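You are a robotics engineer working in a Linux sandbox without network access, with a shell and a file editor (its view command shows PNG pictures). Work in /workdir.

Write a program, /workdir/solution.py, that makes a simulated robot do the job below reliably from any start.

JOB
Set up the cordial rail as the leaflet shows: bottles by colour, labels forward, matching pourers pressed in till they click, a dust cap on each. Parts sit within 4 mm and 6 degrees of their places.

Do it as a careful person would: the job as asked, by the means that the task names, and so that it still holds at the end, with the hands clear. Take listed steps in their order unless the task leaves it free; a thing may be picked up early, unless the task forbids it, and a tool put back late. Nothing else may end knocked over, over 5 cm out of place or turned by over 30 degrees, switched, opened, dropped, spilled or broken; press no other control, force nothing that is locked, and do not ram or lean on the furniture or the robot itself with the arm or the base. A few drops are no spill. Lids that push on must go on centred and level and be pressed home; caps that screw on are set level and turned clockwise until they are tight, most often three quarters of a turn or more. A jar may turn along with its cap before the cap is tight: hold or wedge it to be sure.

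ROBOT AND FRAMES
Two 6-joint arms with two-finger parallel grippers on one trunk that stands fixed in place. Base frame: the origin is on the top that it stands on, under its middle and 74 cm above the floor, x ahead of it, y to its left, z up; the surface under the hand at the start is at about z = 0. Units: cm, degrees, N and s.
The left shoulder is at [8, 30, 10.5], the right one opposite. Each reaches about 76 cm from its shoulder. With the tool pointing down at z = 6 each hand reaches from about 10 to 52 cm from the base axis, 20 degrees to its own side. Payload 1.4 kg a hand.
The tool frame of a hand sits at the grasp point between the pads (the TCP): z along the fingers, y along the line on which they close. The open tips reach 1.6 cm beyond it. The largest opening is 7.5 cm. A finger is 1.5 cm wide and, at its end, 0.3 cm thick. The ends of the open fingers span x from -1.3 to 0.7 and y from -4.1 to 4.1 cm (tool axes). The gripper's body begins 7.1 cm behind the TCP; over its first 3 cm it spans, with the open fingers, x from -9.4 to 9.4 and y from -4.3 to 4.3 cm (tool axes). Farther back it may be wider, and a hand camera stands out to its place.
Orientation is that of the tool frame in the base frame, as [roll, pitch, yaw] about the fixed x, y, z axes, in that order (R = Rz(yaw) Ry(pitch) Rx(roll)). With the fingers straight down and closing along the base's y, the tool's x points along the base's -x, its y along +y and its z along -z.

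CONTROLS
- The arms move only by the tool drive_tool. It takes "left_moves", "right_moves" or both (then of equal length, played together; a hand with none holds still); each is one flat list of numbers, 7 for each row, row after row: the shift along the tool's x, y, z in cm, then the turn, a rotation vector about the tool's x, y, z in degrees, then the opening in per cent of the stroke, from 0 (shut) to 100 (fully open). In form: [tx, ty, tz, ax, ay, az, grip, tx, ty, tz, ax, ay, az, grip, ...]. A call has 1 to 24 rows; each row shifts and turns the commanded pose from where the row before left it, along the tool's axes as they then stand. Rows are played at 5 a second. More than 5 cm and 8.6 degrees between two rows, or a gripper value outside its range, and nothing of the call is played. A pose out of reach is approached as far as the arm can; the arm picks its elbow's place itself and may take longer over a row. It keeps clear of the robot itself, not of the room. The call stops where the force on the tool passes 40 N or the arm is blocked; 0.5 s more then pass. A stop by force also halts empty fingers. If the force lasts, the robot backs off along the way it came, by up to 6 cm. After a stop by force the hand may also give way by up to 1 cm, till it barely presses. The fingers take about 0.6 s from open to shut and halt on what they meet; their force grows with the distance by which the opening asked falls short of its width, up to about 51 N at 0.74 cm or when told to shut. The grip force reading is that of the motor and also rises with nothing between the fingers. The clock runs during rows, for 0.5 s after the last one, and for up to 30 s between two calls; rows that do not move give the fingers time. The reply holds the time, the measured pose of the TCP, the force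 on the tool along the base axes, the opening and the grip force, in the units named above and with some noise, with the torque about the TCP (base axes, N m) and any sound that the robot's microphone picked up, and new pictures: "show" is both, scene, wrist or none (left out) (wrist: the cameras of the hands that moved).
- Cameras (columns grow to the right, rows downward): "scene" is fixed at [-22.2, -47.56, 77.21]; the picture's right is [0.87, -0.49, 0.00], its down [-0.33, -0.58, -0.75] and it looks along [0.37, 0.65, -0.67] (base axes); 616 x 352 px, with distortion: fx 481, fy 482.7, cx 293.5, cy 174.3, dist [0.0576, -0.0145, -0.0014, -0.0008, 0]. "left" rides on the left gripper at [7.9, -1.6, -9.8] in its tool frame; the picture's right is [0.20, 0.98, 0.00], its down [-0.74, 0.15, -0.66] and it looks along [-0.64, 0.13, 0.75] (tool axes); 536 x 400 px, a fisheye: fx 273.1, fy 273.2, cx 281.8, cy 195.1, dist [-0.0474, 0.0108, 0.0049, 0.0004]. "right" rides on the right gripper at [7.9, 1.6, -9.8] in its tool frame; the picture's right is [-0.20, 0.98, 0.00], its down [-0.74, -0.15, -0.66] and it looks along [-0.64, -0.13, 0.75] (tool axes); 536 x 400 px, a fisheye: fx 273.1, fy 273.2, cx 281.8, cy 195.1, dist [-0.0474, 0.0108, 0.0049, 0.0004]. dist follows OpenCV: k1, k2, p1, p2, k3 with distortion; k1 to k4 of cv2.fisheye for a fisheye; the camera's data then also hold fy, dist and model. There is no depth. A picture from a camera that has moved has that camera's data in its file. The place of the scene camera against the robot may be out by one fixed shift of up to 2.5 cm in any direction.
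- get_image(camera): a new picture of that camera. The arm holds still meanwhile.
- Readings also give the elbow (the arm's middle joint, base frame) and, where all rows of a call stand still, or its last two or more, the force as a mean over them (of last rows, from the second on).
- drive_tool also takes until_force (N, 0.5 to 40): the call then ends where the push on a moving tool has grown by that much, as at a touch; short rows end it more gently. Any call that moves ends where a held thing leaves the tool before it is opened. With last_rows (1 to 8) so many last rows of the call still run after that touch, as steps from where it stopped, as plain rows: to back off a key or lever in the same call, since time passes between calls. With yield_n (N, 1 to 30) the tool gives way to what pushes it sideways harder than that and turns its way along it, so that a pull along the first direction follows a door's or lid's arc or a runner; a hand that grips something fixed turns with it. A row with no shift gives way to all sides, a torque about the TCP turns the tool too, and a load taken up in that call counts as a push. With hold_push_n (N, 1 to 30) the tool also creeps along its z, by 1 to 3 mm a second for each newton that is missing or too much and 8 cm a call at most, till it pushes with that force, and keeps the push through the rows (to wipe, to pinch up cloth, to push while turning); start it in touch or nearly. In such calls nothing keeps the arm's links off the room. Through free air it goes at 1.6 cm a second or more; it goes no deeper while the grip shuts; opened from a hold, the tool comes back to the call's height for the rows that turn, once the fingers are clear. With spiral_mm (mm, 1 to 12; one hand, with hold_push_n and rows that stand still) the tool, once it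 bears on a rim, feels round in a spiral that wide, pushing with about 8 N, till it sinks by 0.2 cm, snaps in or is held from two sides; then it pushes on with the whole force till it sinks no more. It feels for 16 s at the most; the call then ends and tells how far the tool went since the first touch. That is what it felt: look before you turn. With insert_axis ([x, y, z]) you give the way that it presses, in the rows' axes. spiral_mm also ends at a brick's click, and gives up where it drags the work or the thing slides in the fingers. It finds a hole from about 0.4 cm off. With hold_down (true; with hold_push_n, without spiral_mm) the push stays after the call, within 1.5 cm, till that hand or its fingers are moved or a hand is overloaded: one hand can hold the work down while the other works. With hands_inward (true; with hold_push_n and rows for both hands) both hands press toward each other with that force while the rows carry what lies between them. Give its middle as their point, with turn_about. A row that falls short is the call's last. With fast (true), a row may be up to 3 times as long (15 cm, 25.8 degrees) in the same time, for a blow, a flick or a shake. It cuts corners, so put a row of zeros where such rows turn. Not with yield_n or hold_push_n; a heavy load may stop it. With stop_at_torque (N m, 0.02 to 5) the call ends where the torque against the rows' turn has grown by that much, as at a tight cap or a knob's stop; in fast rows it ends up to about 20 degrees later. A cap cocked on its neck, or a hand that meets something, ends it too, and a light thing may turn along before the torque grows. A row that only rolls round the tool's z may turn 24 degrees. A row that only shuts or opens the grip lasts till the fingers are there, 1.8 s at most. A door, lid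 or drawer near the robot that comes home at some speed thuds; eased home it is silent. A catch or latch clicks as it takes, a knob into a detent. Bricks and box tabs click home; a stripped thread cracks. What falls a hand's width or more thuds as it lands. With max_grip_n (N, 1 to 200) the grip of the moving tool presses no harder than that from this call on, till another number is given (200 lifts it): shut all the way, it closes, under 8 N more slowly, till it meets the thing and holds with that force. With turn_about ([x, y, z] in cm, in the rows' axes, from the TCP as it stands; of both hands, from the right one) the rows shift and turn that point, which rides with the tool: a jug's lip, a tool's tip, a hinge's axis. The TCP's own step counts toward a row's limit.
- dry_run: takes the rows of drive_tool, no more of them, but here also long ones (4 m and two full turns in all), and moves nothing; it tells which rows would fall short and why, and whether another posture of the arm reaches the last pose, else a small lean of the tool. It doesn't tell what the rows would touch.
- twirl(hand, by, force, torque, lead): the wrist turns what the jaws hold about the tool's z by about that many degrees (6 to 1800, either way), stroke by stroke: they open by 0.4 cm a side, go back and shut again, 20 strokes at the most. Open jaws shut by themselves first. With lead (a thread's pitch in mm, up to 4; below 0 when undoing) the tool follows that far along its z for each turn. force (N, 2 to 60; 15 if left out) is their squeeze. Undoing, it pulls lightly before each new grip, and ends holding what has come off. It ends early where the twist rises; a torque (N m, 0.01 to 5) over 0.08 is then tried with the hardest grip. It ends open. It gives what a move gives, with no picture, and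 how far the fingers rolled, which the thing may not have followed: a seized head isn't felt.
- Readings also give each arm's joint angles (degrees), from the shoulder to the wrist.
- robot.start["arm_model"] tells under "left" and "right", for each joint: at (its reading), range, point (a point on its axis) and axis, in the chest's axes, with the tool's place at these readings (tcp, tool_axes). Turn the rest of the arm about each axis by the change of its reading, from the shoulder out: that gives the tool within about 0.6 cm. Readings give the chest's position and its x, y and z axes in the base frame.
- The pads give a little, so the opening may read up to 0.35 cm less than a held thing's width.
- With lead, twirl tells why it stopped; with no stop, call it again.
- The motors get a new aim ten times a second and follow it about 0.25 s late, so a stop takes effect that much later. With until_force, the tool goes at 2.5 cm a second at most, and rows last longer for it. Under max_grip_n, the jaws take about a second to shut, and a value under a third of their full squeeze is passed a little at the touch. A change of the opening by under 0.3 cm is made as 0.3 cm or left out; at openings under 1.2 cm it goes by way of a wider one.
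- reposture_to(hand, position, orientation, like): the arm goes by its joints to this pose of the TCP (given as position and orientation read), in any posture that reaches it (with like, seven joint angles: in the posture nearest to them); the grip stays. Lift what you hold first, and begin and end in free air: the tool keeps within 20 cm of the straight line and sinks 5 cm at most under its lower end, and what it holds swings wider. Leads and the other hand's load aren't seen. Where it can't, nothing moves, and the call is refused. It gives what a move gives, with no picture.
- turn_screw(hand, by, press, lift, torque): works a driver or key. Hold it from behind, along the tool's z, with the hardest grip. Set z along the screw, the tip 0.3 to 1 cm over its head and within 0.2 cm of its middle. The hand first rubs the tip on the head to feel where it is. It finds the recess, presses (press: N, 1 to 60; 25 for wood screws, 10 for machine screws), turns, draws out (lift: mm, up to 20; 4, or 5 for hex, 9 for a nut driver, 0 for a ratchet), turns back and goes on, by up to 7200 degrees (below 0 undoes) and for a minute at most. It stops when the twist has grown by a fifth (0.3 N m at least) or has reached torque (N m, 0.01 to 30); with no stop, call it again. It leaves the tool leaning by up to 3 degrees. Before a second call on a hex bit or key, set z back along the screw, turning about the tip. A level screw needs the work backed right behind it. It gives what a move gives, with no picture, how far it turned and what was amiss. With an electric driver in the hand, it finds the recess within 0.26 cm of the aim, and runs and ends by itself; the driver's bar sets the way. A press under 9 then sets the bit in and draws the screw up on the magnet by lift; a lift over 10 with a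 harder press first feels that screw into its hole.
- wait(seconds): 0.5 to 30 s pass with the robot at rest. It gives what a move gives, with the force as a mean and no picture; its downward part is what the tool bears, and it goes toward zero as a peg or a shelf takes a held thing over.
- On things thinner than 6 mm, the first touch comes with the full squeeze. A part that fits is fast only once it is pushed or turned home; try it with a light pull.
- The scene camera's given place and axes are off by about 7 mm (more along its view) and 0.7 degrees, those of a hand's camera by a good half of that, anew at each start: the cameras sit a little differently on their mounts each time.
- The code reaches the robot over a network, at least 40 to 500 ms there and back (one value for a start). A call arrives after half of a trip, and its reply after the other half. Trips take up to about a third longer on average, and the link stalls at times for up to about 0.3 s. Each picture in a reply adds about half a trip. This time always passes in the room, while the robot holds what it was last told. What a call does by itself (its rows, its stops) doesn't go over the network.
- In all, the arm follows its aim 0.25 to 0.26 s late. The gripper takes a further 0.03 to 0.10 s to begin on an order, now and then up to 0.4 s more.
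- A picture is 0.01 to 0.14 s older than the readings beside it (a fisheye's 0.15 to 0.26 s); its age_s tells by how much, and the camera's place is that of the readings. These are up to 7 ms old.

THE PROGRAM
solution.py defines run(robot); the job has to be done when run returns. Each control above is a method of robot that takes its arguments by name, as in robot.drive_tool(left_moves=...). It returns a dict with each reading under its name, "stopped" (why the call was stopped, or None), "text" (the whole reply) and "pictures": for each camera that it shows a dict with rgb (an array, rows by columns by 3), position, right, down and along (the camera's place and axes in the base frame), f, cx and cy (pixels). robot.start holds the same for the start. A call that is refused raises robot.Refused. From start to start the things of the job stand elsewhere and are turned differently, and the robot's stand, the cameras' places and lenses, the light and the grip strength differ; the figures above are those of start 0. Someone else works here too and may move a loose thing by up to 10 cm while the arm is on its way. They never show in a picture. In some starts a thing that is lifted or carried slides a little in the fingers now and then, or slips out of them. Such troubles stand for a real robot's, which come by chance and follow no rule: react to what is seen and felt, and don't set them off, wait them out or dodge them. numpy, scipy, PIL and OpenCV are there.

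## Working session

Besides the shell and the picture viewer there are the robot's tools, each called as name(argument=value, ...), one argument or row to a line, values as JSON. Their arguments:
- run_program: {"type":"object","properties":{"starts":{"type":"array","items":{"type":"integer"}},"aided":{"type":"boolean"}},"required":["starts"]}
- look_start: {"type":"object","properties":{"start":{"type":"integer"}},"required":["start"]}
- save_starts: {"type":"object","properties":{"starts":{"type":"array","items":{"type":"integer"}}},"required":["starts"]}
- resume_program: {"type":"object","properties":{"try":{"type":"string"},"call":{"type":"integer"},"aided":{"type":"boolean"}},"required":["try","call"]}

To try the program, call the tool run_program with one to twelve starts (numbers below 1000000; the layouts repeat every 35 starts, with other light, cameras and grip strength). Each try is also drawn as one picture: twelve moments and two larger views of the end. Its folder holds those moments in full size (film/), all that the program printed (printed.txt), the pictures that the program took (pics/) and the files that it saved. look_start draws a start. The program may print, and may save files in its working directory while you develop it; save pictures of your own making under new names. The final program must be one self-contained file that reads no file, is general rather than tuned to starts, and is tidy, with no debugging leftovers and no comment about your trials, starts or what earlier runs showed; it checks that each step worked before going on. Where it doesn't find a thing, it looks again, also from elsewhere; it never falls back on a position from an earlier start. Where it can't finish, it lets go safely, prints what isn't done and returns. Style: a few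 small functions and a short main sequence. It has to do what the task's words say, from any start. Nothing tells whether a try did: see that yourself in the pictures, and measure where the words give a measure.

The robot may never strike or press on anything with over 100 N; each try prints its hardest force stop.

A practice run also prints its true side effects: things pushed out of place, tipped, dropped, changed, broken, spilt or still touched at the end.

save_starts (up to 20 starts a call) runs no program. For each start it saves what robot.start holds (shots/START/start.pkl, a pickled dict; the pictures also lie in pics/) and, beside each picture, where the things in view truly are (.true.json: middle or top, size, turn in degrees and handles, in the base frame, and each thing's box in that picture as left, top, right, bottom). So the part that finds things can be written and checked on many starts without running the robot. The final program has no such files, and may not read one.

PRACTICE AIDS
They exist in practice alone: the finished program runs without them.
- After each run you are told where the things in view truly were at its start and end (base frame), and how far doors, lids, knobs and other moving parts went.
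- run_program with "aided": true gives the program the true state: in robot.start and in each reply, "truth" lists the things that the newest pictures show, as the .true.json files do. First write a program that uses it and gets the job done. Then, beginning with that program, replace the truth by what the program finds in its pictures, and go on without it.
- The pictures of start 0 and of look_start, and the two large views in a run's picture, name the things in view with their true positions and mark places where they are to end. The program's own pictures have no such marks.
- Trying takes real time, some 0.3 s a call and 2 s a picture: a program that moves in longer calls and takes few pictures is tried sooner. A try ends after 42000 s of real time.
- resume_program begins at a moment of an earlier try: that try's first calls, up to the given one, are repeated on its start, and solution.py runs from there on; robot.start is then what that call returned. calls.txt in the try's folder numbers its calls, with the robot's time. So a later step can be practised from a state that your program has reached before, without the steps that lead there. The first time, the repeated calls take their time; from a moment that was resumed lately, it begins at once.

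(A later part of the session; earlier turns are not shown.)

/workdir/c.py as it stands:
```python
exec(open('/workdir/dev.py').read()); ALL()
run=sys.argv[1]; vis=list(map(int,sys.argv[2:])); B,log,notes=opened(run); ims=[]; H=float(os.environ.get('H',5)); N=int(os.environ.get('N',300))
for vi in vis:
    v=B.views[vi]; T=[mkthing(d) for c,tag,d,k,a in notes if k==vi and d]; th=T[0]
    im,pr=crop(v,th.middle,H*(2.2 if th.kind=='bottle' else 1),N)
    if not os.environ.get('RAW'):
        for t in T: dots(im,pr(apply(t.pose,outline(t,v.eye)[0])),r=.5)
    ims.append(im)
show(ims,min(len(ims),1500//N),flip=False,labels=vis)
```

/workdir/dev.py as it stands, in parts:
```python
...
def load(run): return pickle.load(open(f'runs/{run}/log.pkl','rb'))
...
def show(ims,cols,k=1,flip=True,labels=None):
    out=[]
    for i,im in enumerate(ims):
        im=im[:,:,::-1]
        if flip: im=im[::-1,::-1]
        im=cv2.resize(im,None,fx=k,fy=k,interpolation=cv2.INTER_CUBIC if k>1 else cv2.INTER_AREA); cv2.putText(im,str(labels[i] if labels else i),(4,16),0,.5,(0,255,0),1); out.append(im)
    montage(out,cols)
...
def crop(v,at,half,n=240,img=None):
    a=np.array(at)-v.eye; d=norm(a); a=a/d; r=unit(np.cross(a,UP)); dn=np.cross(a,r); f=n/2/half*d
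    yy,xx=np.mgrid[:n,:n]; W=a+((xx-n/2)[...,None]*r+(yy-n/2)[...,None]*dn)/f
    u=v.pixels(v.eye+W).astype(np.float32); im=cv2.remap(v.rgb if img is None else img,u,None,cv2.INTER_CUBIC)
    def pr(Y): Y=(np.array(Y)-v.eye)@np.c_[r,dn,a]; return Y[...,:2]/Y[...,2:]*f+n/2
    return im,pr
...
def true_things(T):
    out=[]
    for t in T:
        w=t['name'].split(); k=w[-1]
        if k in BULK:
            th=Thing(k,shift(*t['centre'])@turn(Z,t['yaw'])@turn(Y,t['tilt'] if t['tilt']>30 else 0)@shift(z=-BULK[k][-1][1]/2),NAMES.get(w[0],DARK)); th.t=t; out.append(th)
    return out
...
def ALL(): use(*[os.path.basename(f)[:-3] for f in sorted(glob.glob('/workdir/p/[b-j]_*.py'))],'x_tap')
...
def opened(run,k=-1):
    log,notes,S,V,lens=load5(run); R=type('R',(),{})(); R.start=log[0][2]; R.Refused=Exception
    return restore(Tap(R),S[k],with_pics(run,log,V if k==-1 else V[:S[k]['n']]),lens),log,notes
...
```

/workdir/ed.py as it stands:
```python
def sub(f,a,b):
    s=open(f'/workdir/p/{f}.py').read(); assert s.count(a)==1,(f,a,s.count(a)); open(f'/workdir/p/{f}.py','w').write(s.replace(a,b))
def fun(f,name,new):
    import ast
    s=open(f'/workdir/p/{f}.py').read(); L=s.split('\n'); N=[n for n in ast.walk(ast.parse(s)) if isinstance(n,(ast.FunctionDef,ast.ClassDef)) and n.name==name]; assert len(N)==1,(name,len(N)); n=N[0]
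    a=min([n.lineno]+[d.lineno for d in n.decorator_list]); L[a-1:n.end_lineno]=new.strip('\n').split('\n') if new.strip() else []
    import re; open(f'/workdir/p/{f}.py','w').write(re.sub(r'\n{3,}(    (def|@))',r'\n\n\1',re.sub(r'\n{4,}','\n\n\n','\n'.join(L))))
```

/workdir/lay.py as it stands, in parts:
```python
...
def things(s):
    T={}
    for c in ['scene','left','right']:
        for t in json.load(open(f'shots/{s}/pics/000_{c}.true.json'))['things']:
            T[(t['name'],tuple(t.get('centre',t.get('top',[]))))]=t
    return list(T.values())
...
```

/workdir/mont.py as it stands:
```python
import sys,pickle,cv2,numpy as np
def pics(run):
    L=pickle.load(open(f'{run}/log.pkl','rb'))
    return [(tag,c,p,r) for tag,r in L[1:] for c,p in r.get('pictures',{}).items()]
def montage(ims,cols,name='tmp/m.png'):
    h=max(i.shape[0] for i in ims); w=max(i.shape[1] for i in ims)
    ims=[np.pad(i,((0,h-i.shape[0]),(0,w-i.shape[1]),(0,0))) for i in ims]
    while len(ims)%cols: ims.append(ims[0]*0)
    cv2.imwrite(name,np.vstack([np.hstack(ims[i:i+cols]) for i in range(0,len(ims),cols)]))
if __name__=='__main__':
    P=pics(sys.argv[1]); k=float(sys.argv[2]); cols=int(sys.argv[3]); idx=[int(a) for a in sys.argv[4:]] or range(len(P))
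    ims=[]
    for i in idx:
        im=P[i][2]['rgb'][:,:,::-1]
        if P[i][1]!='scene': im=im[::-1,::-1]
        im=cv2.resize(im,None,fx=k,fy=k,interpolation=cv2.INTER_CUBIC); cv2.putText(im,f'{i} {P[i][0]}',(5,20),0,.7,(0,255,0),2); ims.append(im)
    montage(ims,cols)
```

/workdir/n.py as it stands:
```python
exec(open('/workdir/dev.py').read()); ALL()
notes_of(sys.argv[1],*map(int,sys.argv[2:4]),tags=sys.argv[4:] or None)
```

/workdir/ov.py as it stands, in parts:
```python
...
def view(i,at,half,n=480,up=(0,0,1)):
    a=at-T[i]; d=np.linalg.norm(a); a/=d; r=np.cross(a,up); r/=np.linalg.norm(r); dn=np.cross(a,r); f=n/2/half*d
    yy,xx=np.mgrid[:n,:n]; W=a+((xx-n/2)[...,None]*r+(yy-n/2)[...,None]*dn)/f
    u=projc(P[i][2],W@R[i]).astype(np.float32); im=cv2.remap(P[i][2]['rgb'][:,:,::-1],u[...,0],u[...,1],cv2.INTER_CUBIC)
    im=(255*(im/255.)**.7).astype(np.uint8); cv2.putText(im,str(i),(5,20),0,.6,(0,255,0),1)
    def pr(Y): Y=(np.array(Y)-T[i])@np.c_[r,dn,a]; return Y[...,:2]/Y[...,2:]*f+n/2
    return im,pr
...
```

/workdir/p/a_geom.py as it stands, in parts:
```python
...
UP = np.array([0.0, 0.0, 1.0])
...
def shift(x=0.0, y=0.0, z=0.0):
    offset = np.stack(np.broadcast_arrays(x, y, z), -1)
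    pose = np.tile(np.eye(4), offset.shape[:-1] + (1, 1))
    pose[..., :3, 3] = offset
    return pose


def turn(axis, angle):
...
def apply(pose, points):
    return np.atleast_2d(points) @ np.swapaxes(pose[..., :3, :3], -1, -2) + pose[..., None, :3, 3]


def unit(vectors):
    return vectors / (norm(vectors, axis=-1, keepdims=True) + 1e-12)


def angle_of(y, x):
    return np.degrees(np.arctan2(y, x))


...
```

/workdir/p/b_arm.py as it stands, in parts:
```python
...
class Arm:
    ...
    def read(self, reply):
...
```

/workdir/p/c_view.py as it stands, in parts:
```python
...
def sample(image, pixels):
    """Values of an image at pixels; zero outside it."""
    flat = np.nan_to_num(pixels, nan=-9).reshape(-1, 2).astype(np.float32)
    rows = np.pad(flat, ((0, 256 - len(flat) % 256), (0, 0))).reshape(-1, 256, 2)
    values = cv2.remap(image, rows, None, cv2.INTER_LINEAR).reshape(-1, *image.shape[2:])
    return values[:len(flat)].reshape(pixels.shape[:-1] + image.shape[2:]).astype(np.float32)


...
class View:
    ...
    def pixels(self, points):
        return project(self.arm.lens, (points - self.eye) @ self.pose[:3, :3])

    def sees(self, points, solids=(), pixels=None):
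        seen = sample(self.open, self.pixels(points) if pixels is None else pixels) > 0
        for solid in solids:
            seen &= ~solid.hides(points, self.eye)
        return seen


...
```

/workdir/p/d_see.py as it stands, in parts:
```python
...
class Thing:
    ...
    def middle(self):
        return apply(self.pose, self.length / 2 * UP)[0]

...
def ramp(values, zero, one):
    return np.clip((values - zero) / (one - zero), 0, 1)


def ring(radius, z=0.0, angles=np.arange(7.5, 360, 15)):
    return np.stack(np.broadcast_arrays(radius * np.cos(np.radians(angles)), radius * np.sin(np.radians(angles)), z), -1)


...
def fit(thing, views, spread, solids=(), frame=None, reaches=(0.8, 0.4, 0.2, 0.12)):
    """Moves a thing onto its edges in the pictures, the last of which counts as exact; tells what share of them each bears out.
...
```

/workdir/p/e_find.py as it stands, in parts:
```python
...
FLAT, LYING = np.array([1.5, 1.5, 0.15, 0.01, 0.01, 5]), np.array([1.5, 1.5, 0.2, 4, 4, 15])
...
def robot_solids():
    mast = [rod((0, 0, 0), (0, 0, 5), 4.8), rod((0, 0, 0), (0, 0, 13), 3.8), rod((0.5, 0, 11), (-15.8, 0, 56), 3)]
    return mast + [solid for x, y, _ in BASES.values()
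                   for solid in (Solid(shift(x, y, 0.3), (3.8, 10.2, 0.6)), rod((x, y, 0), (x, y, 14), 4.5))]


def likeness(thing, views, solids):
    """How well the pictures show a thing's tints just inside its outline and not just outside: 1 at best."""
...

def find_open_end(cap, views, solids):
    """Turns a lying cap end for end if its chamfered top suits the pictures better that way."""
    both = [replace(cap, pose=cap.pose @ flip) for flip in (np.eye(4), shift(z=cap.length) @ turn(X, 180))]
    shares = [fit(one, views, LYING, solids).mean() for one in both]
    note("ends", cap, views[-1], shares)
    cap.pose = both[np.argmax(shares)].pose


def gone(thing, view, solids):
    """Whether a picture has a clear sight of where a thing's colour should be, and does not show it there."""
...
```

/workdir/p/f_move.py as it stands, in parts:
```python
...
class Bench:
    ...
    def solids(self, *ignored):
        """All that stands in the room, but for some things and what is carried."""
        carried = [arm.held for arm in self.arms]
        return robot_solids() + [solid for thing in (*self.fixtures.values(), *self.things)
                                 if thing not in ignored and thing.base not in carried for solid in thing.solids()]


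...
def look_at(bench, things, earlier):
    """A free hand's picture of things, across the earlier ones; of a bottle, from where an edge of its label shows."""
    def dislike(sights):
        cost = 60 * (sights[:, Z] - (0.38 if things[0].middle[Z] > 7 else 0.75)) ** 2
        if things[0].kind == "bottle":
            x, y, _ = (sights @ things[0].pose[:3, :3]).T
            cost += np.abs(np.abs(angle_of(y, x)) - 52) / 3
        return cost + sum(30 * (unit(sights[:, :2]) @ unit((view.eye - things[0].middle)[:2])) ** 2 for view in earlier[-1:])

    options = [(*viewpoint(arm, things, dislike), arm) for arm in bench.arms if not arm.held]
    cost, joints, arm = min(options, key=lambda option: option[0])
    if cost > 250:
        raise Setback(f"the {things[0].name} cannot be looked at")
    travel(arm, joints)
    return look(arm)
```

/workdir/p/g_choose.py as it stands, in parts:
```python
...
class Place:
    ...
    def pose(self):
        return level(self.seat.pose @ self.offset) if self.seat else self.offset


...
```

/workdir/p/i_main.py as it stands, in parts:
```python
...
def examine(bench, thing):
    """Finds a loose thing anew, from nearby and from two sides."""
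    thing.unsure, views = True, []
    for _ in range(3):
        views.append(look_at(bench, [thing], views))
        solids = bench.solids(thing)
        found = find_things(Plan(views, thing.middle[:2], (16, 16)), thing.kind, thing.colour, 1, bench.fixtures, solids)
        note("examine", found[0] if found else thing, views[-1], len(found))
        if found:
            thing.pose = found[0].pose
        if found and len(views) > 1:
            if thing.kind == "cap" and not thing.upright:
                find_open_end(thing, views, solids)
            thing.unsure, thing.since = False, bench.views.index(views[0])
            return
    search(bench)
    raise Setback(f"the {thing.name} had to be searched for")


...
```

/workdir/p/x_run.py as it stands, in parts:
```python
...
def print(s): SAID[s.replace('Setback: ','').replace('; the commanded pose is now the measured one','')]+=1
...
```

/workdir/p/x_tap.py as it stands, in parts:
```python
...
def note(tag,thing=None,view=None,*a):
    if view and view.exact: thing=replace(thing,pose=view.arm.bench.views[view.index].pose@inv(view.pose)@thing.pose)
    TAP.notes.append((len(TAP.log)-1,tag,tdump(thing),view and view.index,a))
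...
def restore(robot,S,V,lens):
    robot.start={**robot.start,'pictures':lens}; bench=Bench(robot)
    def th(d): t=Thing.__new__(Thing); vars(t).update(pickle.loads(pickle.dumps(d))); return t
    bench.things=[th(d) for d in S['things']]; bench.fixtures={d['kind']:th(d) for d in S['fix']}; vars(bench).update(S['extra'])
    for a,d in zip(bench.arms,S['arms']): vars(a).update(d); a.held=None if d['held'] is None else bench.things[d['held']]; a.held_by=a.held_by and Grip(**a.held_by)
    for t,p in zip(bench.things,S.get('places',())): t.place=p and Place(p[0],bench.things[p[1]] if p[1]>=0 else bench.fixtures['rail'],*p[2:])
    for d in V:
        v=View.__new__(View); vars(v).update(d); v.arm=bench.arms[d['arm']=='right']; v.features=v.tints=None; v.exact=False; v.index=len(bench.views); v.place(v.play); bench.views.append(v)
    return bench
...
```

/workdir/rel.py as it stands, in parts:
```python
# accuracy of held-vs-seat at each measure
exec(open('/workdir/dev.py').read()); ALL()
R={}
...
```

```bash
cd /workdir && export OMP_NUM_THREADS=1 && python3 n.py 024_start16 0 9999 ends | head; python3 n.py 024_start4 0 9999 ends | head;  python3 n.py 024_start12 0 9999 ends | head; RAW=1 H=4 N=300 python3 c.py 024_start16 376 377 421 422 479 480 486 487 488 489
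```

```text
1371 ends cap v320 [np.float64(0.6206219932567453), np.float64(0.6282712790851769)] | true [19.3, 7.0, 0.9] t89 y133 err [0.05 0.03 0.14] tilt 89.7
1575 ends cap v377 [np.float64(0.7245229968181324), np.float64(0.7395252227556025)] | true [33.3, 35.2, 0.9] t89 y-161 err [-0.16  0.16 -0.03] tilt 89.9
1745 ends cap v422 [np.float64(0.6339080421709987), np.float64(0.6713297638174223)] | true [28.4, 31.0, 0.9] t89 y-169 err [-0.12  0.24 -0.04] tilt 87.1
1942 ends cap v480 [np.float64(0.6670048148676788), np.float64(0.7502990241464457)] | true [26.6, 18.5, 0.9] t89 y139 err [0.03 0.12 0.03] tilt 89.6
1977 ends cap v487 [np.float64(0.9580056963033426), np.float64(0.6795095496044347)] | true [20.8, 20.2, 0.9] t90 y-22 err [-0.03  0.05  0.12] tilt 90.4
1985 ends cap v489 [np.float64(0.5484269900197059), np.float64(0.4676443116762448)] | true [20.8, 20.2, 0.9] t90 y-22 err [ 0.   -0.22  0.13] tilt 90.4
921 ends cap v216 [np.float64(0.7680623573213988), np.float64(0.8167816938742751)] | true [25.2, -43.8, 0.9] t90 y165 err [-0.22 -0.2   0.1 ] tilt 89.2
1142 ends cap v263 [np.float64(0.5798381536758027), np.float64(0.6212529983208387)] | true [22.8, -28.8, 1.7] t90 y100 err [ 0.21 -0.09  0.13] tilt 88.3
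1187 ends cap v273 [np.float64(0.5317619976972906), np.float64(0.518055222065815)] | true [19.9, -25.8, 0.9] t89 y-170 err [ 0.11 -0.29  0.14] tilt 91.8
1194 ends cap v275 [np.float64(0.8144786908756766), np.float64(0.710904275947125)] | true [25.2, -43.8, 0.9] t90 y165 err [-0.04 -0.13  0.06] tilt 88.8
1233 ends cap v284 [np.float64(0.6761312465125187), np.float64(0.6402703535041496)] | true [19.9, -25.8, 0.9] t89 y-170 err [ 0.08 -0.28  0.19] tilt 90.0
1251 ends cap v287 [np.float64(0.3150649081992066), np.float64(0.7046236888835962)] | true [29.7, -13.5, 0.9] t89 y-23 err [-0.02  0.3  -0.07] tilt 89.4
1289 ends cap v297 [np.float64(0.8046237254639506), np.float64(0.8608477055136201)] | true [29.7, -13.5, 0.9] t89 y-23 err [-0.15  0.19  0.05] tilt 90.6
1490 ends cap v337 [np.float64(0.5101292697129177), np.float64(0.40067923071758677)] | true [19.9, -25.8, 0.9] t89 y-170 err [ 0.11 -0.32  0.18] tilt 90.0
1522 ends cap v346 [np.float64(0.6331483662191172), np.float64(0.32842237482618647)] | true [19.9, -25.8, 0.9] t89 y-170 err [ 0.03 -0.07  0.38] tilt 86.7
1532 ends cap v348 [np.float64(0.4493982465502289), np.float64(0.5158166104754919)] | true [22.8, -28.8, 1.7] t90 y100 err [ 0.07 -0.08 -0.01] tilt 89.0
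1367 ends cap v303 [np.float64(0.41039594713609473), np.float64(0.43266480340085706)] | true [19.6, -20.2, 0.9] t89 y-176 err [-0.24 -0.13  0.59] tilt 89.0
1405 ends cap v311 [np.float64(0.5242362955662205), np.float64(0.4548800766146971)] | true [24.0, -27.5, 1.7] t89 y-169 err [-0.21  0.33  0.1 ] tilt 89.0
1412 ends cap v313 [np.float64(0.37648343992732614), np.float64(0.41062262759759094)] | true [24.0, -27.5, 1.7] t89 y-169 err [-0.25  0.3   0.15] tilt 89.0
1447 ends cap v320 [np.float64(0.39609988306347865), np.float64(0.3447521790164636)] | true [24.5, -27.0, 1.7] t89 y-179 err [-0.06  0.12  0.25] tilt 91.1
1454 ends cap v322 [np.float64(0.5829445747455033), np.float64(0.48766453651544395)] | true [24.5, -27.0, 1.7] t89 y-179 err [-0.22  0.12  0.14] tilt 89.5
1486 ends cap v328 [np.float64(0.5463069789680911), np.float64(0.53696412356749)] | true [24.6, -27.0, 1.7] t89 y-179 err [-0.43  0.05  0.01] tilt 89.6
1509 ends cap v335 [np.float64(0.5220373119563526), np.float64(0.5742993983419955)] | true [24.6, -27.0, 1.7] t89 y-179 err [-0.07  0.08  0.22] tilt 90.4
1515 ends cap v337 [np.float64(0.6332372620353132), np.float64(0.5151077778337866)] | true [24.6, -27.0, 1.7] t89 y-179 err [-0.18  0.11  0.25] tilt 90.4
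1552 ends cap v344 [np.float64(0.42654728890028426), np.float64(0.4998280195054772)] | true [24.6, -27.0, 1.7] t89 y-179 err [-0.28  0.02  0.17] tilt 90.5
1558 ends cap v346 [np.float64(0.5518201796321031), np.float64(0.693969832615607)] | true [24.6, -27.0, 1.7] t89 y-179 err [-0.13  0.3   0.13] tilt 89.3
```

View /workdir/tmp/m.png

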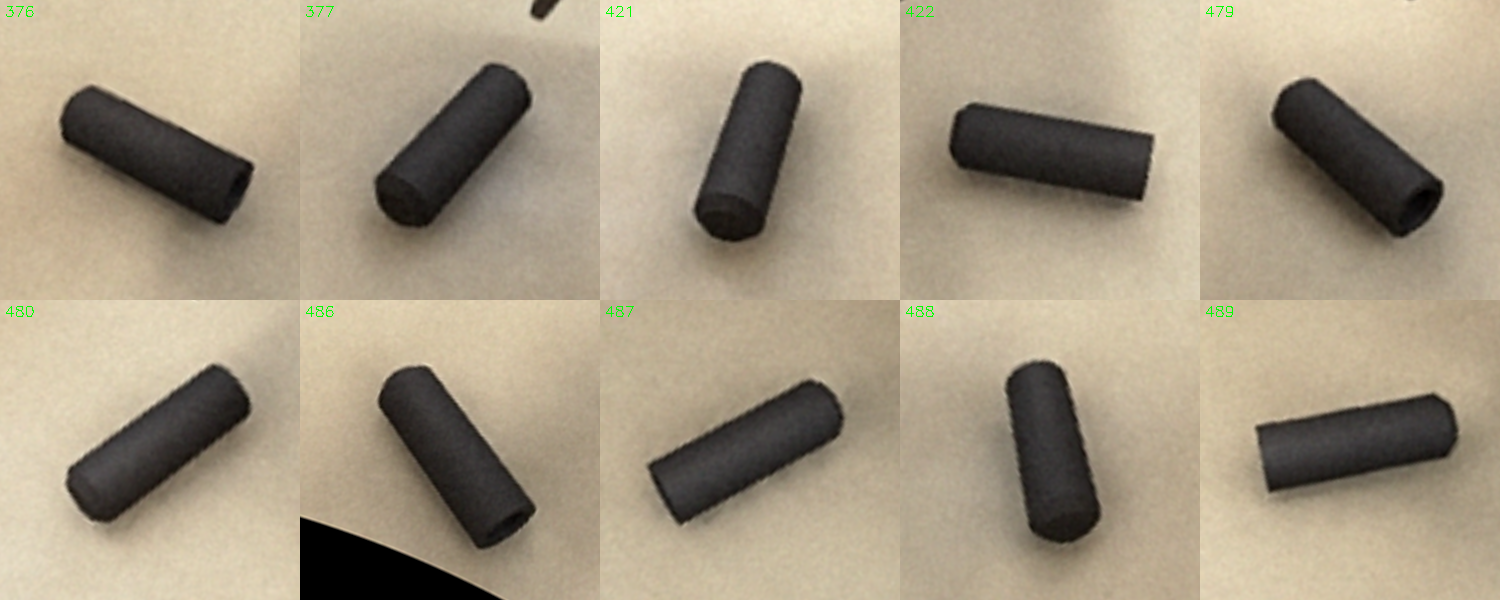

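```bash
cd /workdir && export OMP_NUM_THREADS=1 && ls runs | tr '\n' ' '; echo; python3 - <<'E'
import glob,json,collections
C=collections.Counter()
for f in glob.glob('shots/*/pics/*scene.true.json'):
    d=json.load(open(f)); T=d if isinstance(d,list) else d.get('things',d)
    for t in T:
        if 'tilt' in t: C[(t['name'].split()[-1] if 'cap' not in t['name'] else 'cap',round(t['tilt']/10)*10)]+=1
print(C)
E
cat > tmp/bore.py <<'E'
exec(open('/workdir/dev.py').read()); ALL()
out=[]
for run in sys.argv[1:]:
    try: B,log,notes=opened(run)
    except Exception as e: print(run,'skip',str(e)[:40]); continue
    n=0
    for v in B.views:
        if not v.truth or n>40: continue
        TT=true_things(v.truth)
        for t in TT:
            if t.kind!='cap' or t.upright or t.middle[Z]>2 or norm(t.middle-v.eye)>28: continue
            sol=robot_solids()+[s for u in TT if u is not t for s in u.solids()]+[s for f in B.fixtures.values() for s in f.solids()]
            if not v.sees(apply(t.pose,np.outer([-1,2.6,6.2],UP)),sol).all(): continue
            c=replace(t); sh=fit(c,[v],(1,1,.05,1,1,4),sol)[0]
            if sh<.45 or likeness(c,[v],sol)<.6: continue
            cos=unit(v.eye-c.middle)@c.pose[:3,Z]
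            end=5.2*(cos>0); e=apply(c.pose,end*UP)[0]; cos=unit(v.eye-e)@c.pose[:3,Z]
            R=[sample(v.rgb,v.pixels(apply(c.pose,ring(r,end)))).mean(-1) for r in (.1,.2,.3,.4,.5,.6,.7,.8)]
            out.append((run,v.index,cos,norm(e-v.eye),np.array(R),crop(v,e,1.6,100)[0],sh)); n+=1
    print(run,n)
pickle.dump(out,open('tmp/bore.pkl','wb'))
E
python3 tmp/bore.py 024_start4 024_start12 024_start16 023_start12 023_start16 023_start4 $(ls runs | grep -E '^01[6-9]_start(5|6|8|9|11|12|14|16|32)$') 2>&1 | tail -30
```

```text
003_start33 004_start2 005_start2 006_start2 006_start37 006_start72 007_start2 008_start0 008_start1 008_start10 008_start11 008_start2 008_start3 008_start4 008_start5 008_start6 008_start7 008_start8 008_start9 009_start5 009_start7 010_start2 010_start4 011_start2 012_start2 013_start2 014_start2 015_start2 016_start2 016_start4 016_start7 017_start2 017_start4 017_start7 018_start4 019_start10 019_start12 019_start13 019_start14 019_start15 019_start16 019_start17 019_start18 019_start19 019_start20 019_start21 019_start22 020_start23 020_start30 020_start33 021_start2 022_start2 023_start0 023_start12 023_start16 023_start2 023_start4 024_start0 024_start12 024_start16 024_start4 
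Counter({('bottle', 0): 140, ('cap', 0): 127, ('pourer', 90): 97, ('pourer', 0): 42, ('holder', 0): 35, ('leaflet', 0): 33, ('cap', 90): 10, ('tray', 0): 2})
024_start4 0
024_start12 0
024_start16 0
023_start12 skip Grip.__init__() got an unexpected keywor
023_start16 skip [Errno 2] No such file or directory: '/w
023_start4 skip Grip.__init__() got an unexpected keywor
019_start12 0
019_start14 0
019_start16 0
```

```bash
cd /workdir && export OMP_NUM_THREADS=1 && H=4 N=300 python3 c.py 024_start16 376 377 421 422 479 480 486 487 488 489; python3 - <<'E'
exec(open('/workdir/dev.py').read()); ALL()
B,log,notes=opened('024_start16')
for vi in (376,377,421,422,479,480,486,487,488,489):
    v=B.views[vi]; TT=true_things(v.truth)
    for t in TT:
        if t.kind=='cap' and not t.upright and norm(t.middle-v.eye)<28:
            c=replace(t); sh=fit(c,[v],(1,1,.05,1,1,4),[])[0]
            print(vi,t.t,t.middle,norm(t.middle-v.eye),sh,likeness(c,[v],[]),v.sees(apply(t.pose,np.outer([-1,2.6,6.2],UP)),[]))
E
```

```text
376 {'name': 'black dust cap', 'centre': [33.3, 35.2, 0.9], 'size': [1.8, 1.8, 5.2], 'yaw': -161.0, 'tilt': 89, 'foot_top_z': [-0.3, 2.1]} [33.3 35.2  0.9] 20.052858462522064 0.06775651889204987 0.042398408 [ True  True  True]
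377 {'name': 'black dust cap', 'centre': [33.3, 35.2, 0.9], 'size': [1.8, 1.8, 5.2], 'yaw': -161.0, 'tilt': 89, 'foot_top_z': [-0.3, 2.1]} [33.3 35.2  0.9] 20.05561184183611 0.051724131279582544 0.019252349 [ True  True  True]
421 {'name': 'black dust cap', 'centre': [28.4, 31.0, 0.9], 'size': [1.8, 1.8, 5.2], 'yaw': -169.0, 'tilt': 89, 'foot_top_z': [-0.3, 2.1]} [28.4 31.   0.9] 20.12141228210044 0.034482758620689655 0.004985373 [ True  True  True]
422 {'name': 'black dust cap', 'centre': [28.4, 31.0, 0.9], 'size': [1.8, 1.8, 5.2], 'yaw': -169.0, 'tilt': 89, 'foot_top_z': [-0.3, 2.1]} [28.4 31.   0.9] 20.105251791209337 0.034482758620689655 0.0050928015 [ True  True  True]
479 {'name': 'black dust cap', 'centre': [26.6, 18.5, 0.9], 'size': [1.8, 1.8, 5.2], 'yaw': 139.0, 'tilt': 89, 'foot_top_z': [-0.3, 2.1]} [26.6 18.5  0.9] 19.96036180705041 0.051719759816591424 0.028195176 [ True  True  True]
480 {'name': 'black dust cap', 'centre': [26.6, 18.5, 0.9], 'size': [1.8, 1.8, 5.2], 'yaw': 139.0, 'tilt': 89, 'foot_top_z': [-0.3, 2.1]} [26.6 18.5  0.9] 19.683417400922156 0.034482758620689655 0.010576088 [ True  True  True]
486 {'name': 'black dust cap', 'centre': [20.8, 20.2, 0.9], 'size': [1.8, 1.8, 5.2], 'yaw': -22.0, 'tilt': 90, 'foot_top_z': [-0.4, 2.1]} [20.8 20.2  0.9] 17.278075758440448 0.034482758620689655 0.012860829 [ True  True  True]
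487 {'name': 'black dust cap', 'centre': [20.8, 20.2, 0.9], 'size': [1.8, 1.8, 5.2], 'yaw': -22.0, 'tilt': 90, 'foot_top_z': [-0.4, 2.1]} [20.8 20.2  0.9] 20.0786870234234 0.034482758620689655 0.02345475 [ True  True  True]
488 {'name': 'black dust cap', 'centre': [20.8, 20.2, 0.9], 'size': [1.8, 1.8, 5.2], 'yaw': -22.0, 'tilt': 90, 'foot_top_z': [-0.4, 2.1]} [20.8 20.2  0.9] 19.967298831142514 0.034482758620689655 0.008260591 [ True  True  True]
489 {'name': 'black dust cap', 'centre': [20.8, 20.2, 0.9], 'size': [1.8, 1.8, 5.2], 'yaw': -22.0, 'tilt': 90, 'foot_top_z': [-0.4, 2.1]} [20.8 20.2  0.9] 20.053411255185914 0.034482758620689655 0.0097632455 [ True  True  True]
```

View /workdir/tmp/m.png

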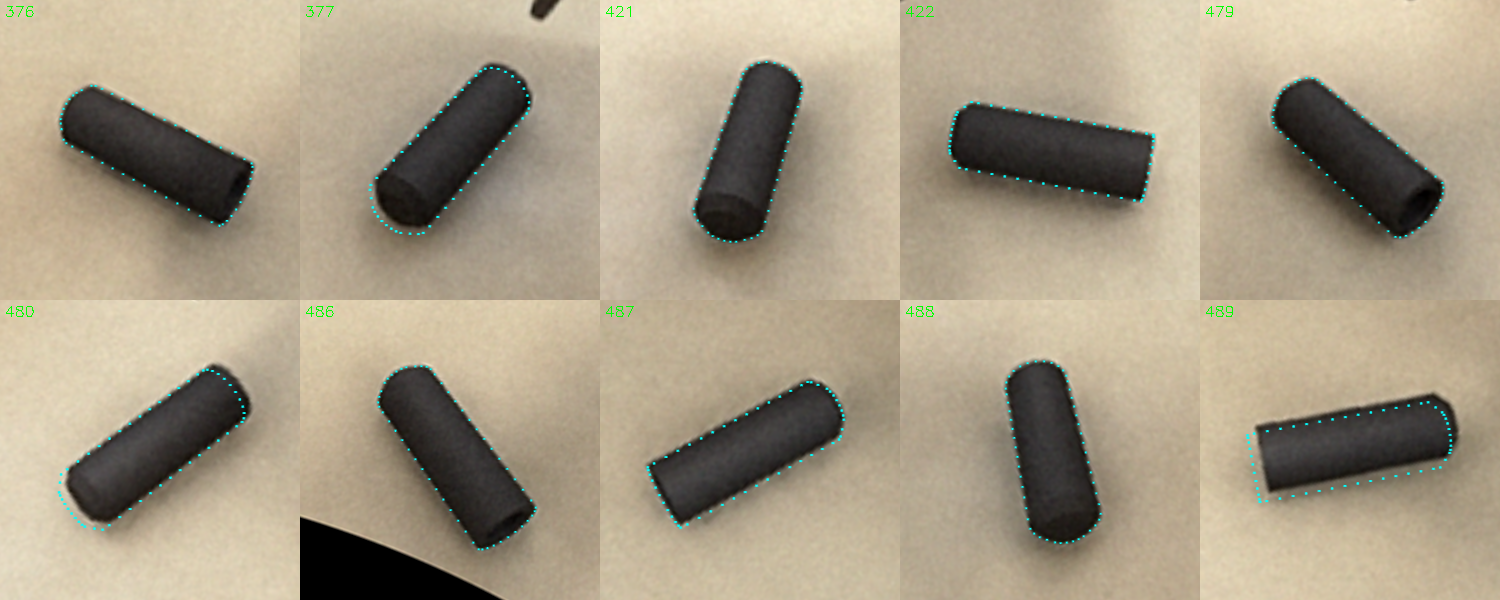

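```bash
cd /workdir && export OMP_NUM_THREADS=1 && sed -i "s/a.held_by=a.held_by and Grip(\*\*a.held_by)/a.held_by=a.held_by and Grip(**{k:v for k,v in a.held_by.items() if k in Grip.__dataclass_fields__})/" p/x_tap.py && sed -i "s/c=replace(t); sh=/c=max([replace(t,pose=shift(*t.middle)@turn(Z,y)@turn(Y,90)@shift(z=-2.6)) for y in range(0,180,12)],key=lambda c:likeness(c,[v],sol)); sh=/; s/n>40/n>70/" tmp/bore.py && python3 tmp/bore.py 024_start4 024_start12 024_start16 023_start12 023_start4 019_start12 019_start14 019_start16 2>&1 | tail -30; python3 - <<'E'
exec(open('/workdir/dev.py').read())
O=[o for o in pickle.load(open('tmp/bore.pkl','rb')) if abs(o[2])>.35]
def f(o): R=o[4]+2; return R[:3].mean()/R[5:7].mean()
O.sort(key=f); print(len(O)); print(np.array([f(o) for o in O]))
O=O[::len(O)//90+1]
show([np.uint8(255*(o[5]/255.)**.6) for o in O],15,flip=False,labels=[f'{f(o):.2f} {abs(o[2]):.2f}' for o in O])
E
```

```text
024_start4 55
024_start12 8
024_start16 36
023_start12 39
023_start4 0
019_start12 0
019_start14 0
019_start16 0
37
[0.31 0.42 0.43 0.45 0.47 0.48 0.48 0.49 0.49 0.5  0.51 0.52 0.52 0.52 0.53 0.55 0.55 0.57 0.59 0.6  0.6  0.61 0.63 0.63 0.63 0.63 0.66 0.72 0.9  0.91 0.93 0.94 0.94 1.02 1.06 1.07 1.11]
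```

View /workdir/tmp/m.png

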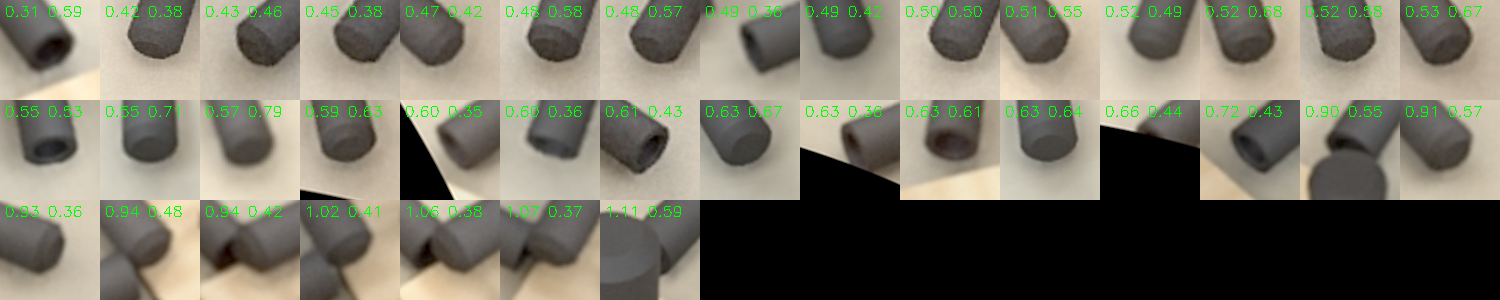

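```bash
cd /workdir && export OMP_NUM_THREADS=1 && python3 - <<'E'
s=open('tmp/bore.py').read()
a=s.index("            cos=unit"); b=s.index("    print(run,n)")
s=s[:a]+'''            cos=unit(v.eye-c.middle)@c.pose[:3,Z]
            both=[replace(c,pose=c.pose@flip) for flip in (np.eye(4),shift(z=5.2)@turn(X,180))]
            shs=[fit(one,[v],LYING,sol)[0] for one in both]
            D=[]
            for one in both:
                x,y,_=apply(inv(one.pose),v.eye)[0]
                P=apply(one.pose,ring(.78,np.array([[.1],[5.1]]),angle_of(y,x)+np.array([-90,90])))
                D.append(np.log(sample(v.rgb,v.pixels(P)).mean(-1)).mean(-1))
            d=(D[0][1]-D[0][0])-(D[1][1]-D[1][0])
            one=both[int(d<0)]
            ax=one.pose[:3,Z]; ac=unit(np.cross(ax,v.eye-one.middle)); yy,xx=np.mgrid[:50,:140]
            im=cv2.remap(v.rgb,v.pixels(one.middle+(xx[...,None]-70)/20*ax+(yy[...,None]-25)/20*ac).astype(np.float32),None,cv2.INTER_CUBIC)
            out.append((run,v.index,abs(cos),abs(d),(shs[0]-shs[1])*np.sign(d),np.pad(im,((20,0),(0,0),(0,0))))); n+=1
'''+s[b:]
open('tmp/bore2.py','w').write(s)
E
python3 tmp/bore2.py 024_start4 024_start12 024_start16 023_start12 2>&1 | tail -30; python3 - <<'E'
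exec(open('/workdir/dev.py').read())
O=sorted(pickle.load(open('tmp/bore.pkl','rb')),key=lambda o:o[2])
show([o[5] for o in O],11,flip=False,labels=[f'{o[2]:.2f} {o[3]:.1f} {o[4]:.2f}' for o in O])
E
```

```text
/workdir/tmp/bore2.py:23: RuntimeWarning: divide by zero encountered in log
  D.append(np.log(sample(v.rgb,v.pixels(P)).mean(-1)).mean(-1))
024_start4 55
024_start12 8
024_start16 36
023_start12 39
```

View /workdir/tmp/m.png

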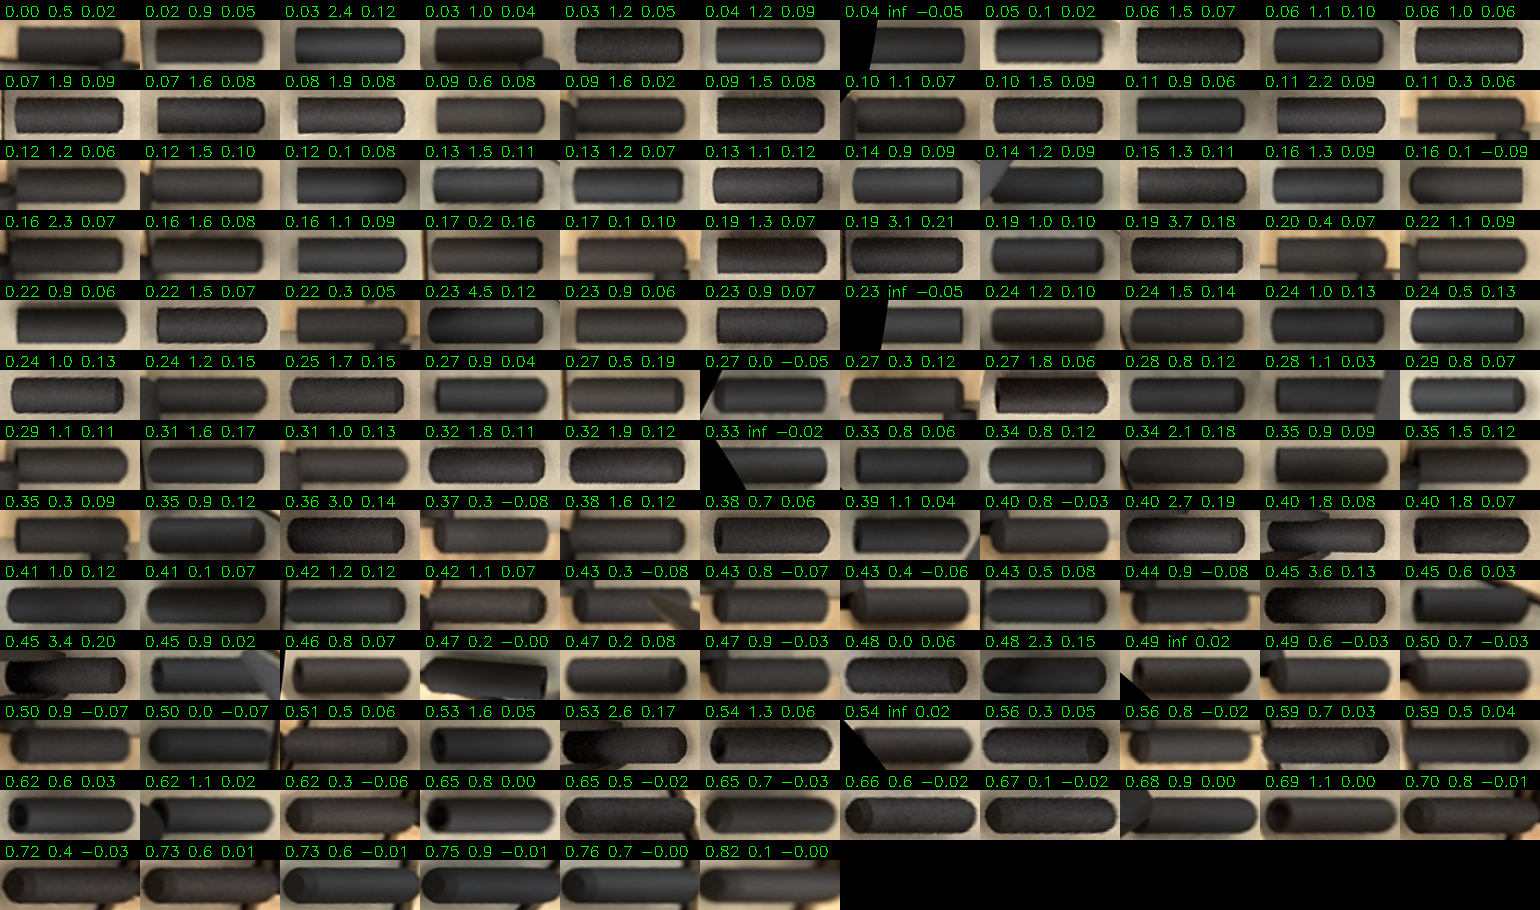

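```bash
cd /workdir && export OMP_NUM_THREADS=1 && python3 - <<'E'
from ed import *
fun('e_find','find_open_end','''
def find_open_end(cap, views, solids):
    """Turns a lying cap end for end if its chamfered top suits the pictures from square across it better that way."""
    both = cap.pose, cap.pose @ shift(z=cap.length) @ turn(X, 180)
    weights = [ramp(abs(unit(view.eye - cap.middle) @ cap.pose[:3, Z]), 0.45, 0.25) + 0.01 for view in views]
    shares = [[fit(replace(cap, pose=pose), [view], LYING, solids)[0] for view in views] for pose in both]
    note("ends", cap, views[-1], np.subtract(*shares), np.array(weights))
    cap.pose = both[np.argmax(np.dot(shares, weights))]
''')
sub('i_main','find_open_end(thing, views, solids)','find_open_end(thing, views + [look_at(bench, [thing], [])], solids)')
sub('f_move','''            cost += np.abs(np.abs(angle_of(y, x)) - 52) / 3
''','''            cost += np.abs(np.abs(angle_of(y, x)) - 52) / 3
        if not things[0].upright and not earlier:
            cost += 150 * (sights @ things[0].pose[:3, Z]) ** 2
''')
sub('f_move','''across the earlier ones; of a bottle, from where an edge of its label shows."""''','''across the earlier ones or else across a lying thing; a label's edge is to show."""''')
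E
python3 n.py 024_start12 1300 1600 | cut -c1-210 | head -90
```

```text
1311 inspect green bottle v294 0.78 [ 0.22 -0.12  0.53] -89.65 | true [36.2, -9.3, 8.8] t0 y-90 err [-0.22 -0.15 -0.03] tilt 1.4
1311 inspect green pourer v294 0.73 [0.06 0.05 0.  ] -100.90 | true [36.2, -9.3, 18.8] t0 y-139 err [-0.02 -0.16  0.07] tilt 0.3
1311 inspect cap v294 0.64 [0.08 0.9  0.  ] -92.12 | true [36.1, -9.3, 21.9] t1 y-62 err [ 0.03 -0.1  -0.12] tilt 0.5
1323 inspect green bottle v296 0.78 [ 0.22 -0.13  0.65] -89.59 | true [36.2, -9.3, 8.8] t0 y-90 err [-0.23 -0.17 -0.02] tilt 1.4
1323 inspect green pourer v296 0.75 [0.05 0.06 0.  ] -101.84 | true [36.2, -9.3, 18.8] t0 y-139 err [-0.03 -0.19  0.08] tilt 0.6
1323 inspect cap v296 0.65 [0.08 0.91 0.  ] -106.06 | true [36.1, -9.3, 21.9] t1 y-62 err [ 0.01 -0.13 -0.1 ] tilt 0.6
1323 state  19 cap 2144 304
1330 refit cap v297 0.80 0.7655637 | true [36.1, -9.3, 21.9] t1 y-62 err [ 0.48  0.16 -0.57] tilt 6.1
1333 refit cap v298 0.95 0.74958795 | true [36.1, -9.3, 21.9] t1 y-62 err [0.11 0.17 0.05] tilt 0.5
1337 gripped cap 1.68
1346 press cap -27 False [0.22 0.39 0.06] [-0.03  6.28  6.51 10.86 -1.94 -0.06] 1.67
1350 refit cap v299 0.93 0.7526002 | true [36.1, -9.2, 20.8] t0 y-61 err [0.19 0.04 0.12] tilt 2.1
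1360 inspect green bottle v301 0.77 [ 0.22 -0.17  0.61] -89.64 | true [36.2, -9.2, 8.8] t0 y-89 err [-0.23 -0.21  0.03] tilt 1.4
1360 inspect green pourer v301 0.80 [0.07 0.03 0.  ] -76.46 | true [36.2, -9.2, 18.8] t0 y-139 err [-0.02 -0.18  0.11] tilt 0.8
1360 inspect cap v301 0.79 [0.07 0.02 0.  ] -64.22 | true [36.1, -9.2, 20.8] t0 y-61 err [ 0.07 -0.11  0.14] tilt 0.8
1360 state  20 cap 2206 311
1363 examine cap v302 1 | true [19.6, -20.2, 0.9] t89 y-176 err [-0.62 -0.31  0.24] tilt 90.8
1367 examine cap v303 1 | true [19.6, -20.2, 0.9] t89 y-176 err [-0.24 -0.13  0.59] tilt 89.0
1367 ends cap v303 [np.float64(0.41039594713609473), np.float64(0.43266480340085706)] | true [19.6, -20.2, 0.9] t89 y-176 err [-0.24 -0.13  0.59] tilt 89.0
1367 move cap 4.77 right 0 60 True
1379 refit cap v307 0.80 0.73208296 | true [19.6, -20.2, 0.9] t89 y-176 err [-0.3   0.09  0.08] tilt 91.6
1382 refit cap v308 0.82 0.7402671 | true [19.6, -20.2, 0.9] t89 y-176 err [-0.26  0.01  0.15] tilt 88.8
1392 gripped cap 1.54
1394 held cap v309 [0.68] 1.54 | true [19.0, -20.3, 6.5] t89 y-176 err [-0.15 -0.05  0.25] tilt 85.3
1395 setback  stopped in row 20 (right hand): the held thing left the tool; the commanded pose is now the measured one
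1399 state  21 cap 2260 318
1402 examine cap v310 1 | true [24.0, -27.5, 1.7] t89 y-169 err [-0.06 -0.3  -0.01] tilt 87.4
1405 examine cap v311 1 | true [24.0, -27.5, 1.7] t89 y-169 err [-0.21  0.33  0.1 ] tilt 89.0
1405 ends cap v311 [np.float64(0.5242362955662205), np.float64(0.4548800766146971)] | true [24.0, -27.5, 1.7] t89 y-169 err [-0.21  0.33  0.1 ] tilt 89.0
1408 examine cap v312 1 | true [24.0, -27.5, 1.7] t89 y-169 err [-0.23  0.33  0.09] tilt 88.3
1412 examine cap v313 1 | true [24.0, -27.5, 1.7] t89 y-169 err [-0.25  0.3   0.15] tilt 89.0
1412 ends cap v313 [np.float64(0.37648343992732614), np.float64(0.41062262759759094)] | true [24.0, -27.5, 1.7] t89 y-169 err [-0.25  0.3   0.15] tilt 89.0
1412 move cap 10.12 right 0 60 True
1422 refit cap v317 0.69 0.57146066 | true [24.0, -27.5, 1.7] t89 y-169 err [-0.16 -0.02 -0.06] tilt 84.6
1424 refit cap v318 0.68 0.5706483 | true [24.1, -27.4, 1.7] t89 y-169 err [-0.21 -0.1   0.05] tilt 85.6
1435 gripped cap 2.98
1435 setback  the cap is not between the fingers
1440 state  22 cap 2315 327
1444 examine cap v319 1 | true [24.5, -27.0, 1.7] t89 y-179 err [-1.5  -0.61  1.72] tilt 0.0
1447 examine cap v320 1 | true [24.5, -27.0, 1.7] t89 y-179 err [-0.06  0.12  0.25] tilt 91.1
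1447 ends cap v320 [np.float64(0.39609988306347865), np.float64(0.3447521790164636)] | true [24.5, -27.0, 1.7] t89 y-179 err [-0.06  0.12  0.25] tilt 91.1
1450 examine cap v321 1 | true [24.5, -27.0, 1.7] t89 y-179 err [-0.19  0.02  0.02] tilt 90.4
1454 examine cap v322 1 | true [24.5, -27.0, 1.7] t89 y-179 err [-0.22  0.12  0.14] tilt 89.5
1454 ends cap v322 [np.float64(0.5829445747455033), np.float64(0.48766453651544395)] | true [24.5, -27.0, 1.7] t89 y-179 err [-0.22  0.12  0.14] tilt 89.5
1454 move cap 10.27 right 0 80 True
1462 refit cap v325 0.70 0.7295868 | true [24.5, -27.0, 1.7] t89 y-179 err [-0.25  0.26  0.24] tilt 88.7
1464 refit cap v326 0.65 0.6324531 | true [24.5, -27.0, 1.7] t89 y-179 err [-0.22  0.25  0.2 ] tilt 89.1
1476 setback  stopped in row 4 (right hand): the force on the tool passed its limit at 52 N (the readings are from after the stop); the commanded pose is now the measured one
1479 state  23 cap 2366 337
1483 examine cap v327 1 | true [24.6, -27.0, 1.7] t89 y-179 err [-0.44  0.05  0.01] tilt 89.5
1486 examine cap v328 1 | true [24.6, -27.0, 1.7] t89 y-179 err [-0.43  0.05  0.01] tilt 89.6
1486 ends cap v328 [np.float64(0.5463069789680911), np.float64(0.53696412356749)] | true [24.6, -27.0, 1.7] t89 y-179 err [-0.43  0.05  0.01] tilt 89.6
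1486 move cap 11.57 right 0 60 True
1497 refit cap v332 0.49 0.5420071 | true [24.6, -27.0, 1.7] t89 y-179 err [-0.34  0.24  0.27] tilt 88.2
1500 refit cap v333 0.32 0.6237391 | true [24.6, -27.0, 1.7] t89 y-179 err [-0.74  0.45  0.9 ] tilt 86.0
1500 setback  the cap is not where it was
1503 state  24 cap 2395 343
1506 examine cap v334 1 | true [24.6, -27.0, 1.7] t89 y-179 err [-0.33  0.2   0.17] tilt 89.0
1509 examine cap v335 1 | true [24.6, -27.0, 1.7] t89 y-179 err [-0.07  0.08  0.22] tilt 90.4
1509 ends cap v335 [np.float64(0.5220373119563526), np.float64(0.5742993983419955)] | true [24.6, -27.0, 1.7] t89 y-179 err [-0.07  0.08  0.22] tilt 90.4
1512 examine cap v336 1 | true [24.6, -27.0, 1.7] t89 y-179 err [-1.67 -2.59  1.74] tilt 0.0
1515 examine cap v337 1 | true [24.6, -27.0, 1.7] t89 y-179 err [-0.18  0.11  0.25] tilt 90.4
1515 ends cap v337 [np.float64(0.6332372620353132), np.float64(0.5151077778337866)] | true [24.6, -27.0, 1.7] t89 y-179 err [-0.18  0.11  0.25] tilt 90.4
1515 move cap 12.42 right 0 90 True
1525 refit cap v341 0.92 0.6886582 | true [24.6, -27.0, 1.7] t89 y-179 err [-0.17  0.16  0.19] tilt 89.8
1527 refit cap v342 0.84 0.62737256 | true [24.6, -27.0, 1.7] t89 y-179 err [-0.12  0.22  0.19] tilt 89.4
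1539 gripped cap 0.06
1539 setback  the cap is not between the fingers
1544 state  25 cap 2444 352
1548 examine cap v343 1 | true [24.6, -27.0, 1.7] t89 y-179 err [-0.26 -1.66 -0.  ] tilt 90.1
1552 examine cap v344 1 | true [24.6, -27.0, 1.7] t89 y-179 err [-0.28  0.02  0.17] tilt 90.5
1552 ends cap v344 [np.float64(0.42654728890028426), np.float64(0.4998280195054772)] | true [24.6, -27.0, 1.7] t89 y-179 err [-0.28  0.02  0.17] tilt 90.5
1555 examine cap v345 1 | true [24.6, -27.0, 1.7] t89 y-179 err [-0.04 -1.23  1.56] tilt 0.0
1558 examine cap v346 1 | true [24.6, -27.0, 1.7] t89 y-179 err [-0.13  0.3   0.13] tilt 89.3
1558 ends cap v346 [np.float64(0.5518201796321031), np.float64(0.693969832615607)] | true [24.6, -27.0, 1.7] t89 y-179 err [-0.13  0.3   0.13] tilt 89.3
1558 move cap 11.04 right 0 80 True
1564 refit cap v348 0.61 0.69389564 | true [24.6, -27.0, 1.7] t89 y-179 err [-0.27  0.    0.37] tilt 87.8
1568 refit cap v349 0.43 0.6631877 | true [24.6, -27.0, 1.7] t89 y-179 err [-0.29  0.02  0.55] tilt 89.9
1579 gripped cap 0.00
1579 setback  the cap is not between the fingers
1584 state  26 cap 2494 363
1587 examine cap v350 1 | true [24.8, -26.9, 1.7] t89 y-179 err [-0.32  0.06  0.16] tilt 90.8
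1591 examine cap v351 1 | true [24.8, -26.9, 1.7] t89 y-179 err [-0.11  1.74  1.76] tilt 0.0
1594 examine cap v352 1 | true [24.8, -26.9, 1.7] t89 y-179 err [-0.23  0.27  0.05] tilt 88.3
1598 examine cap v353 1 | true [24.8, -26.9, 1.7] t89 y-179 err [-0.36  0.07  0.12] tilt 89.4
1598 ends cap v353 [np.float64(0.5241254701018675), np.float64(0.5962743771920125)] | true [24.8, -26.9, 1.7] t89 y-179 err [-0.36  0.07  0.12] tilt 89.4
1598 move cap 12.37 right 0 90 True
```

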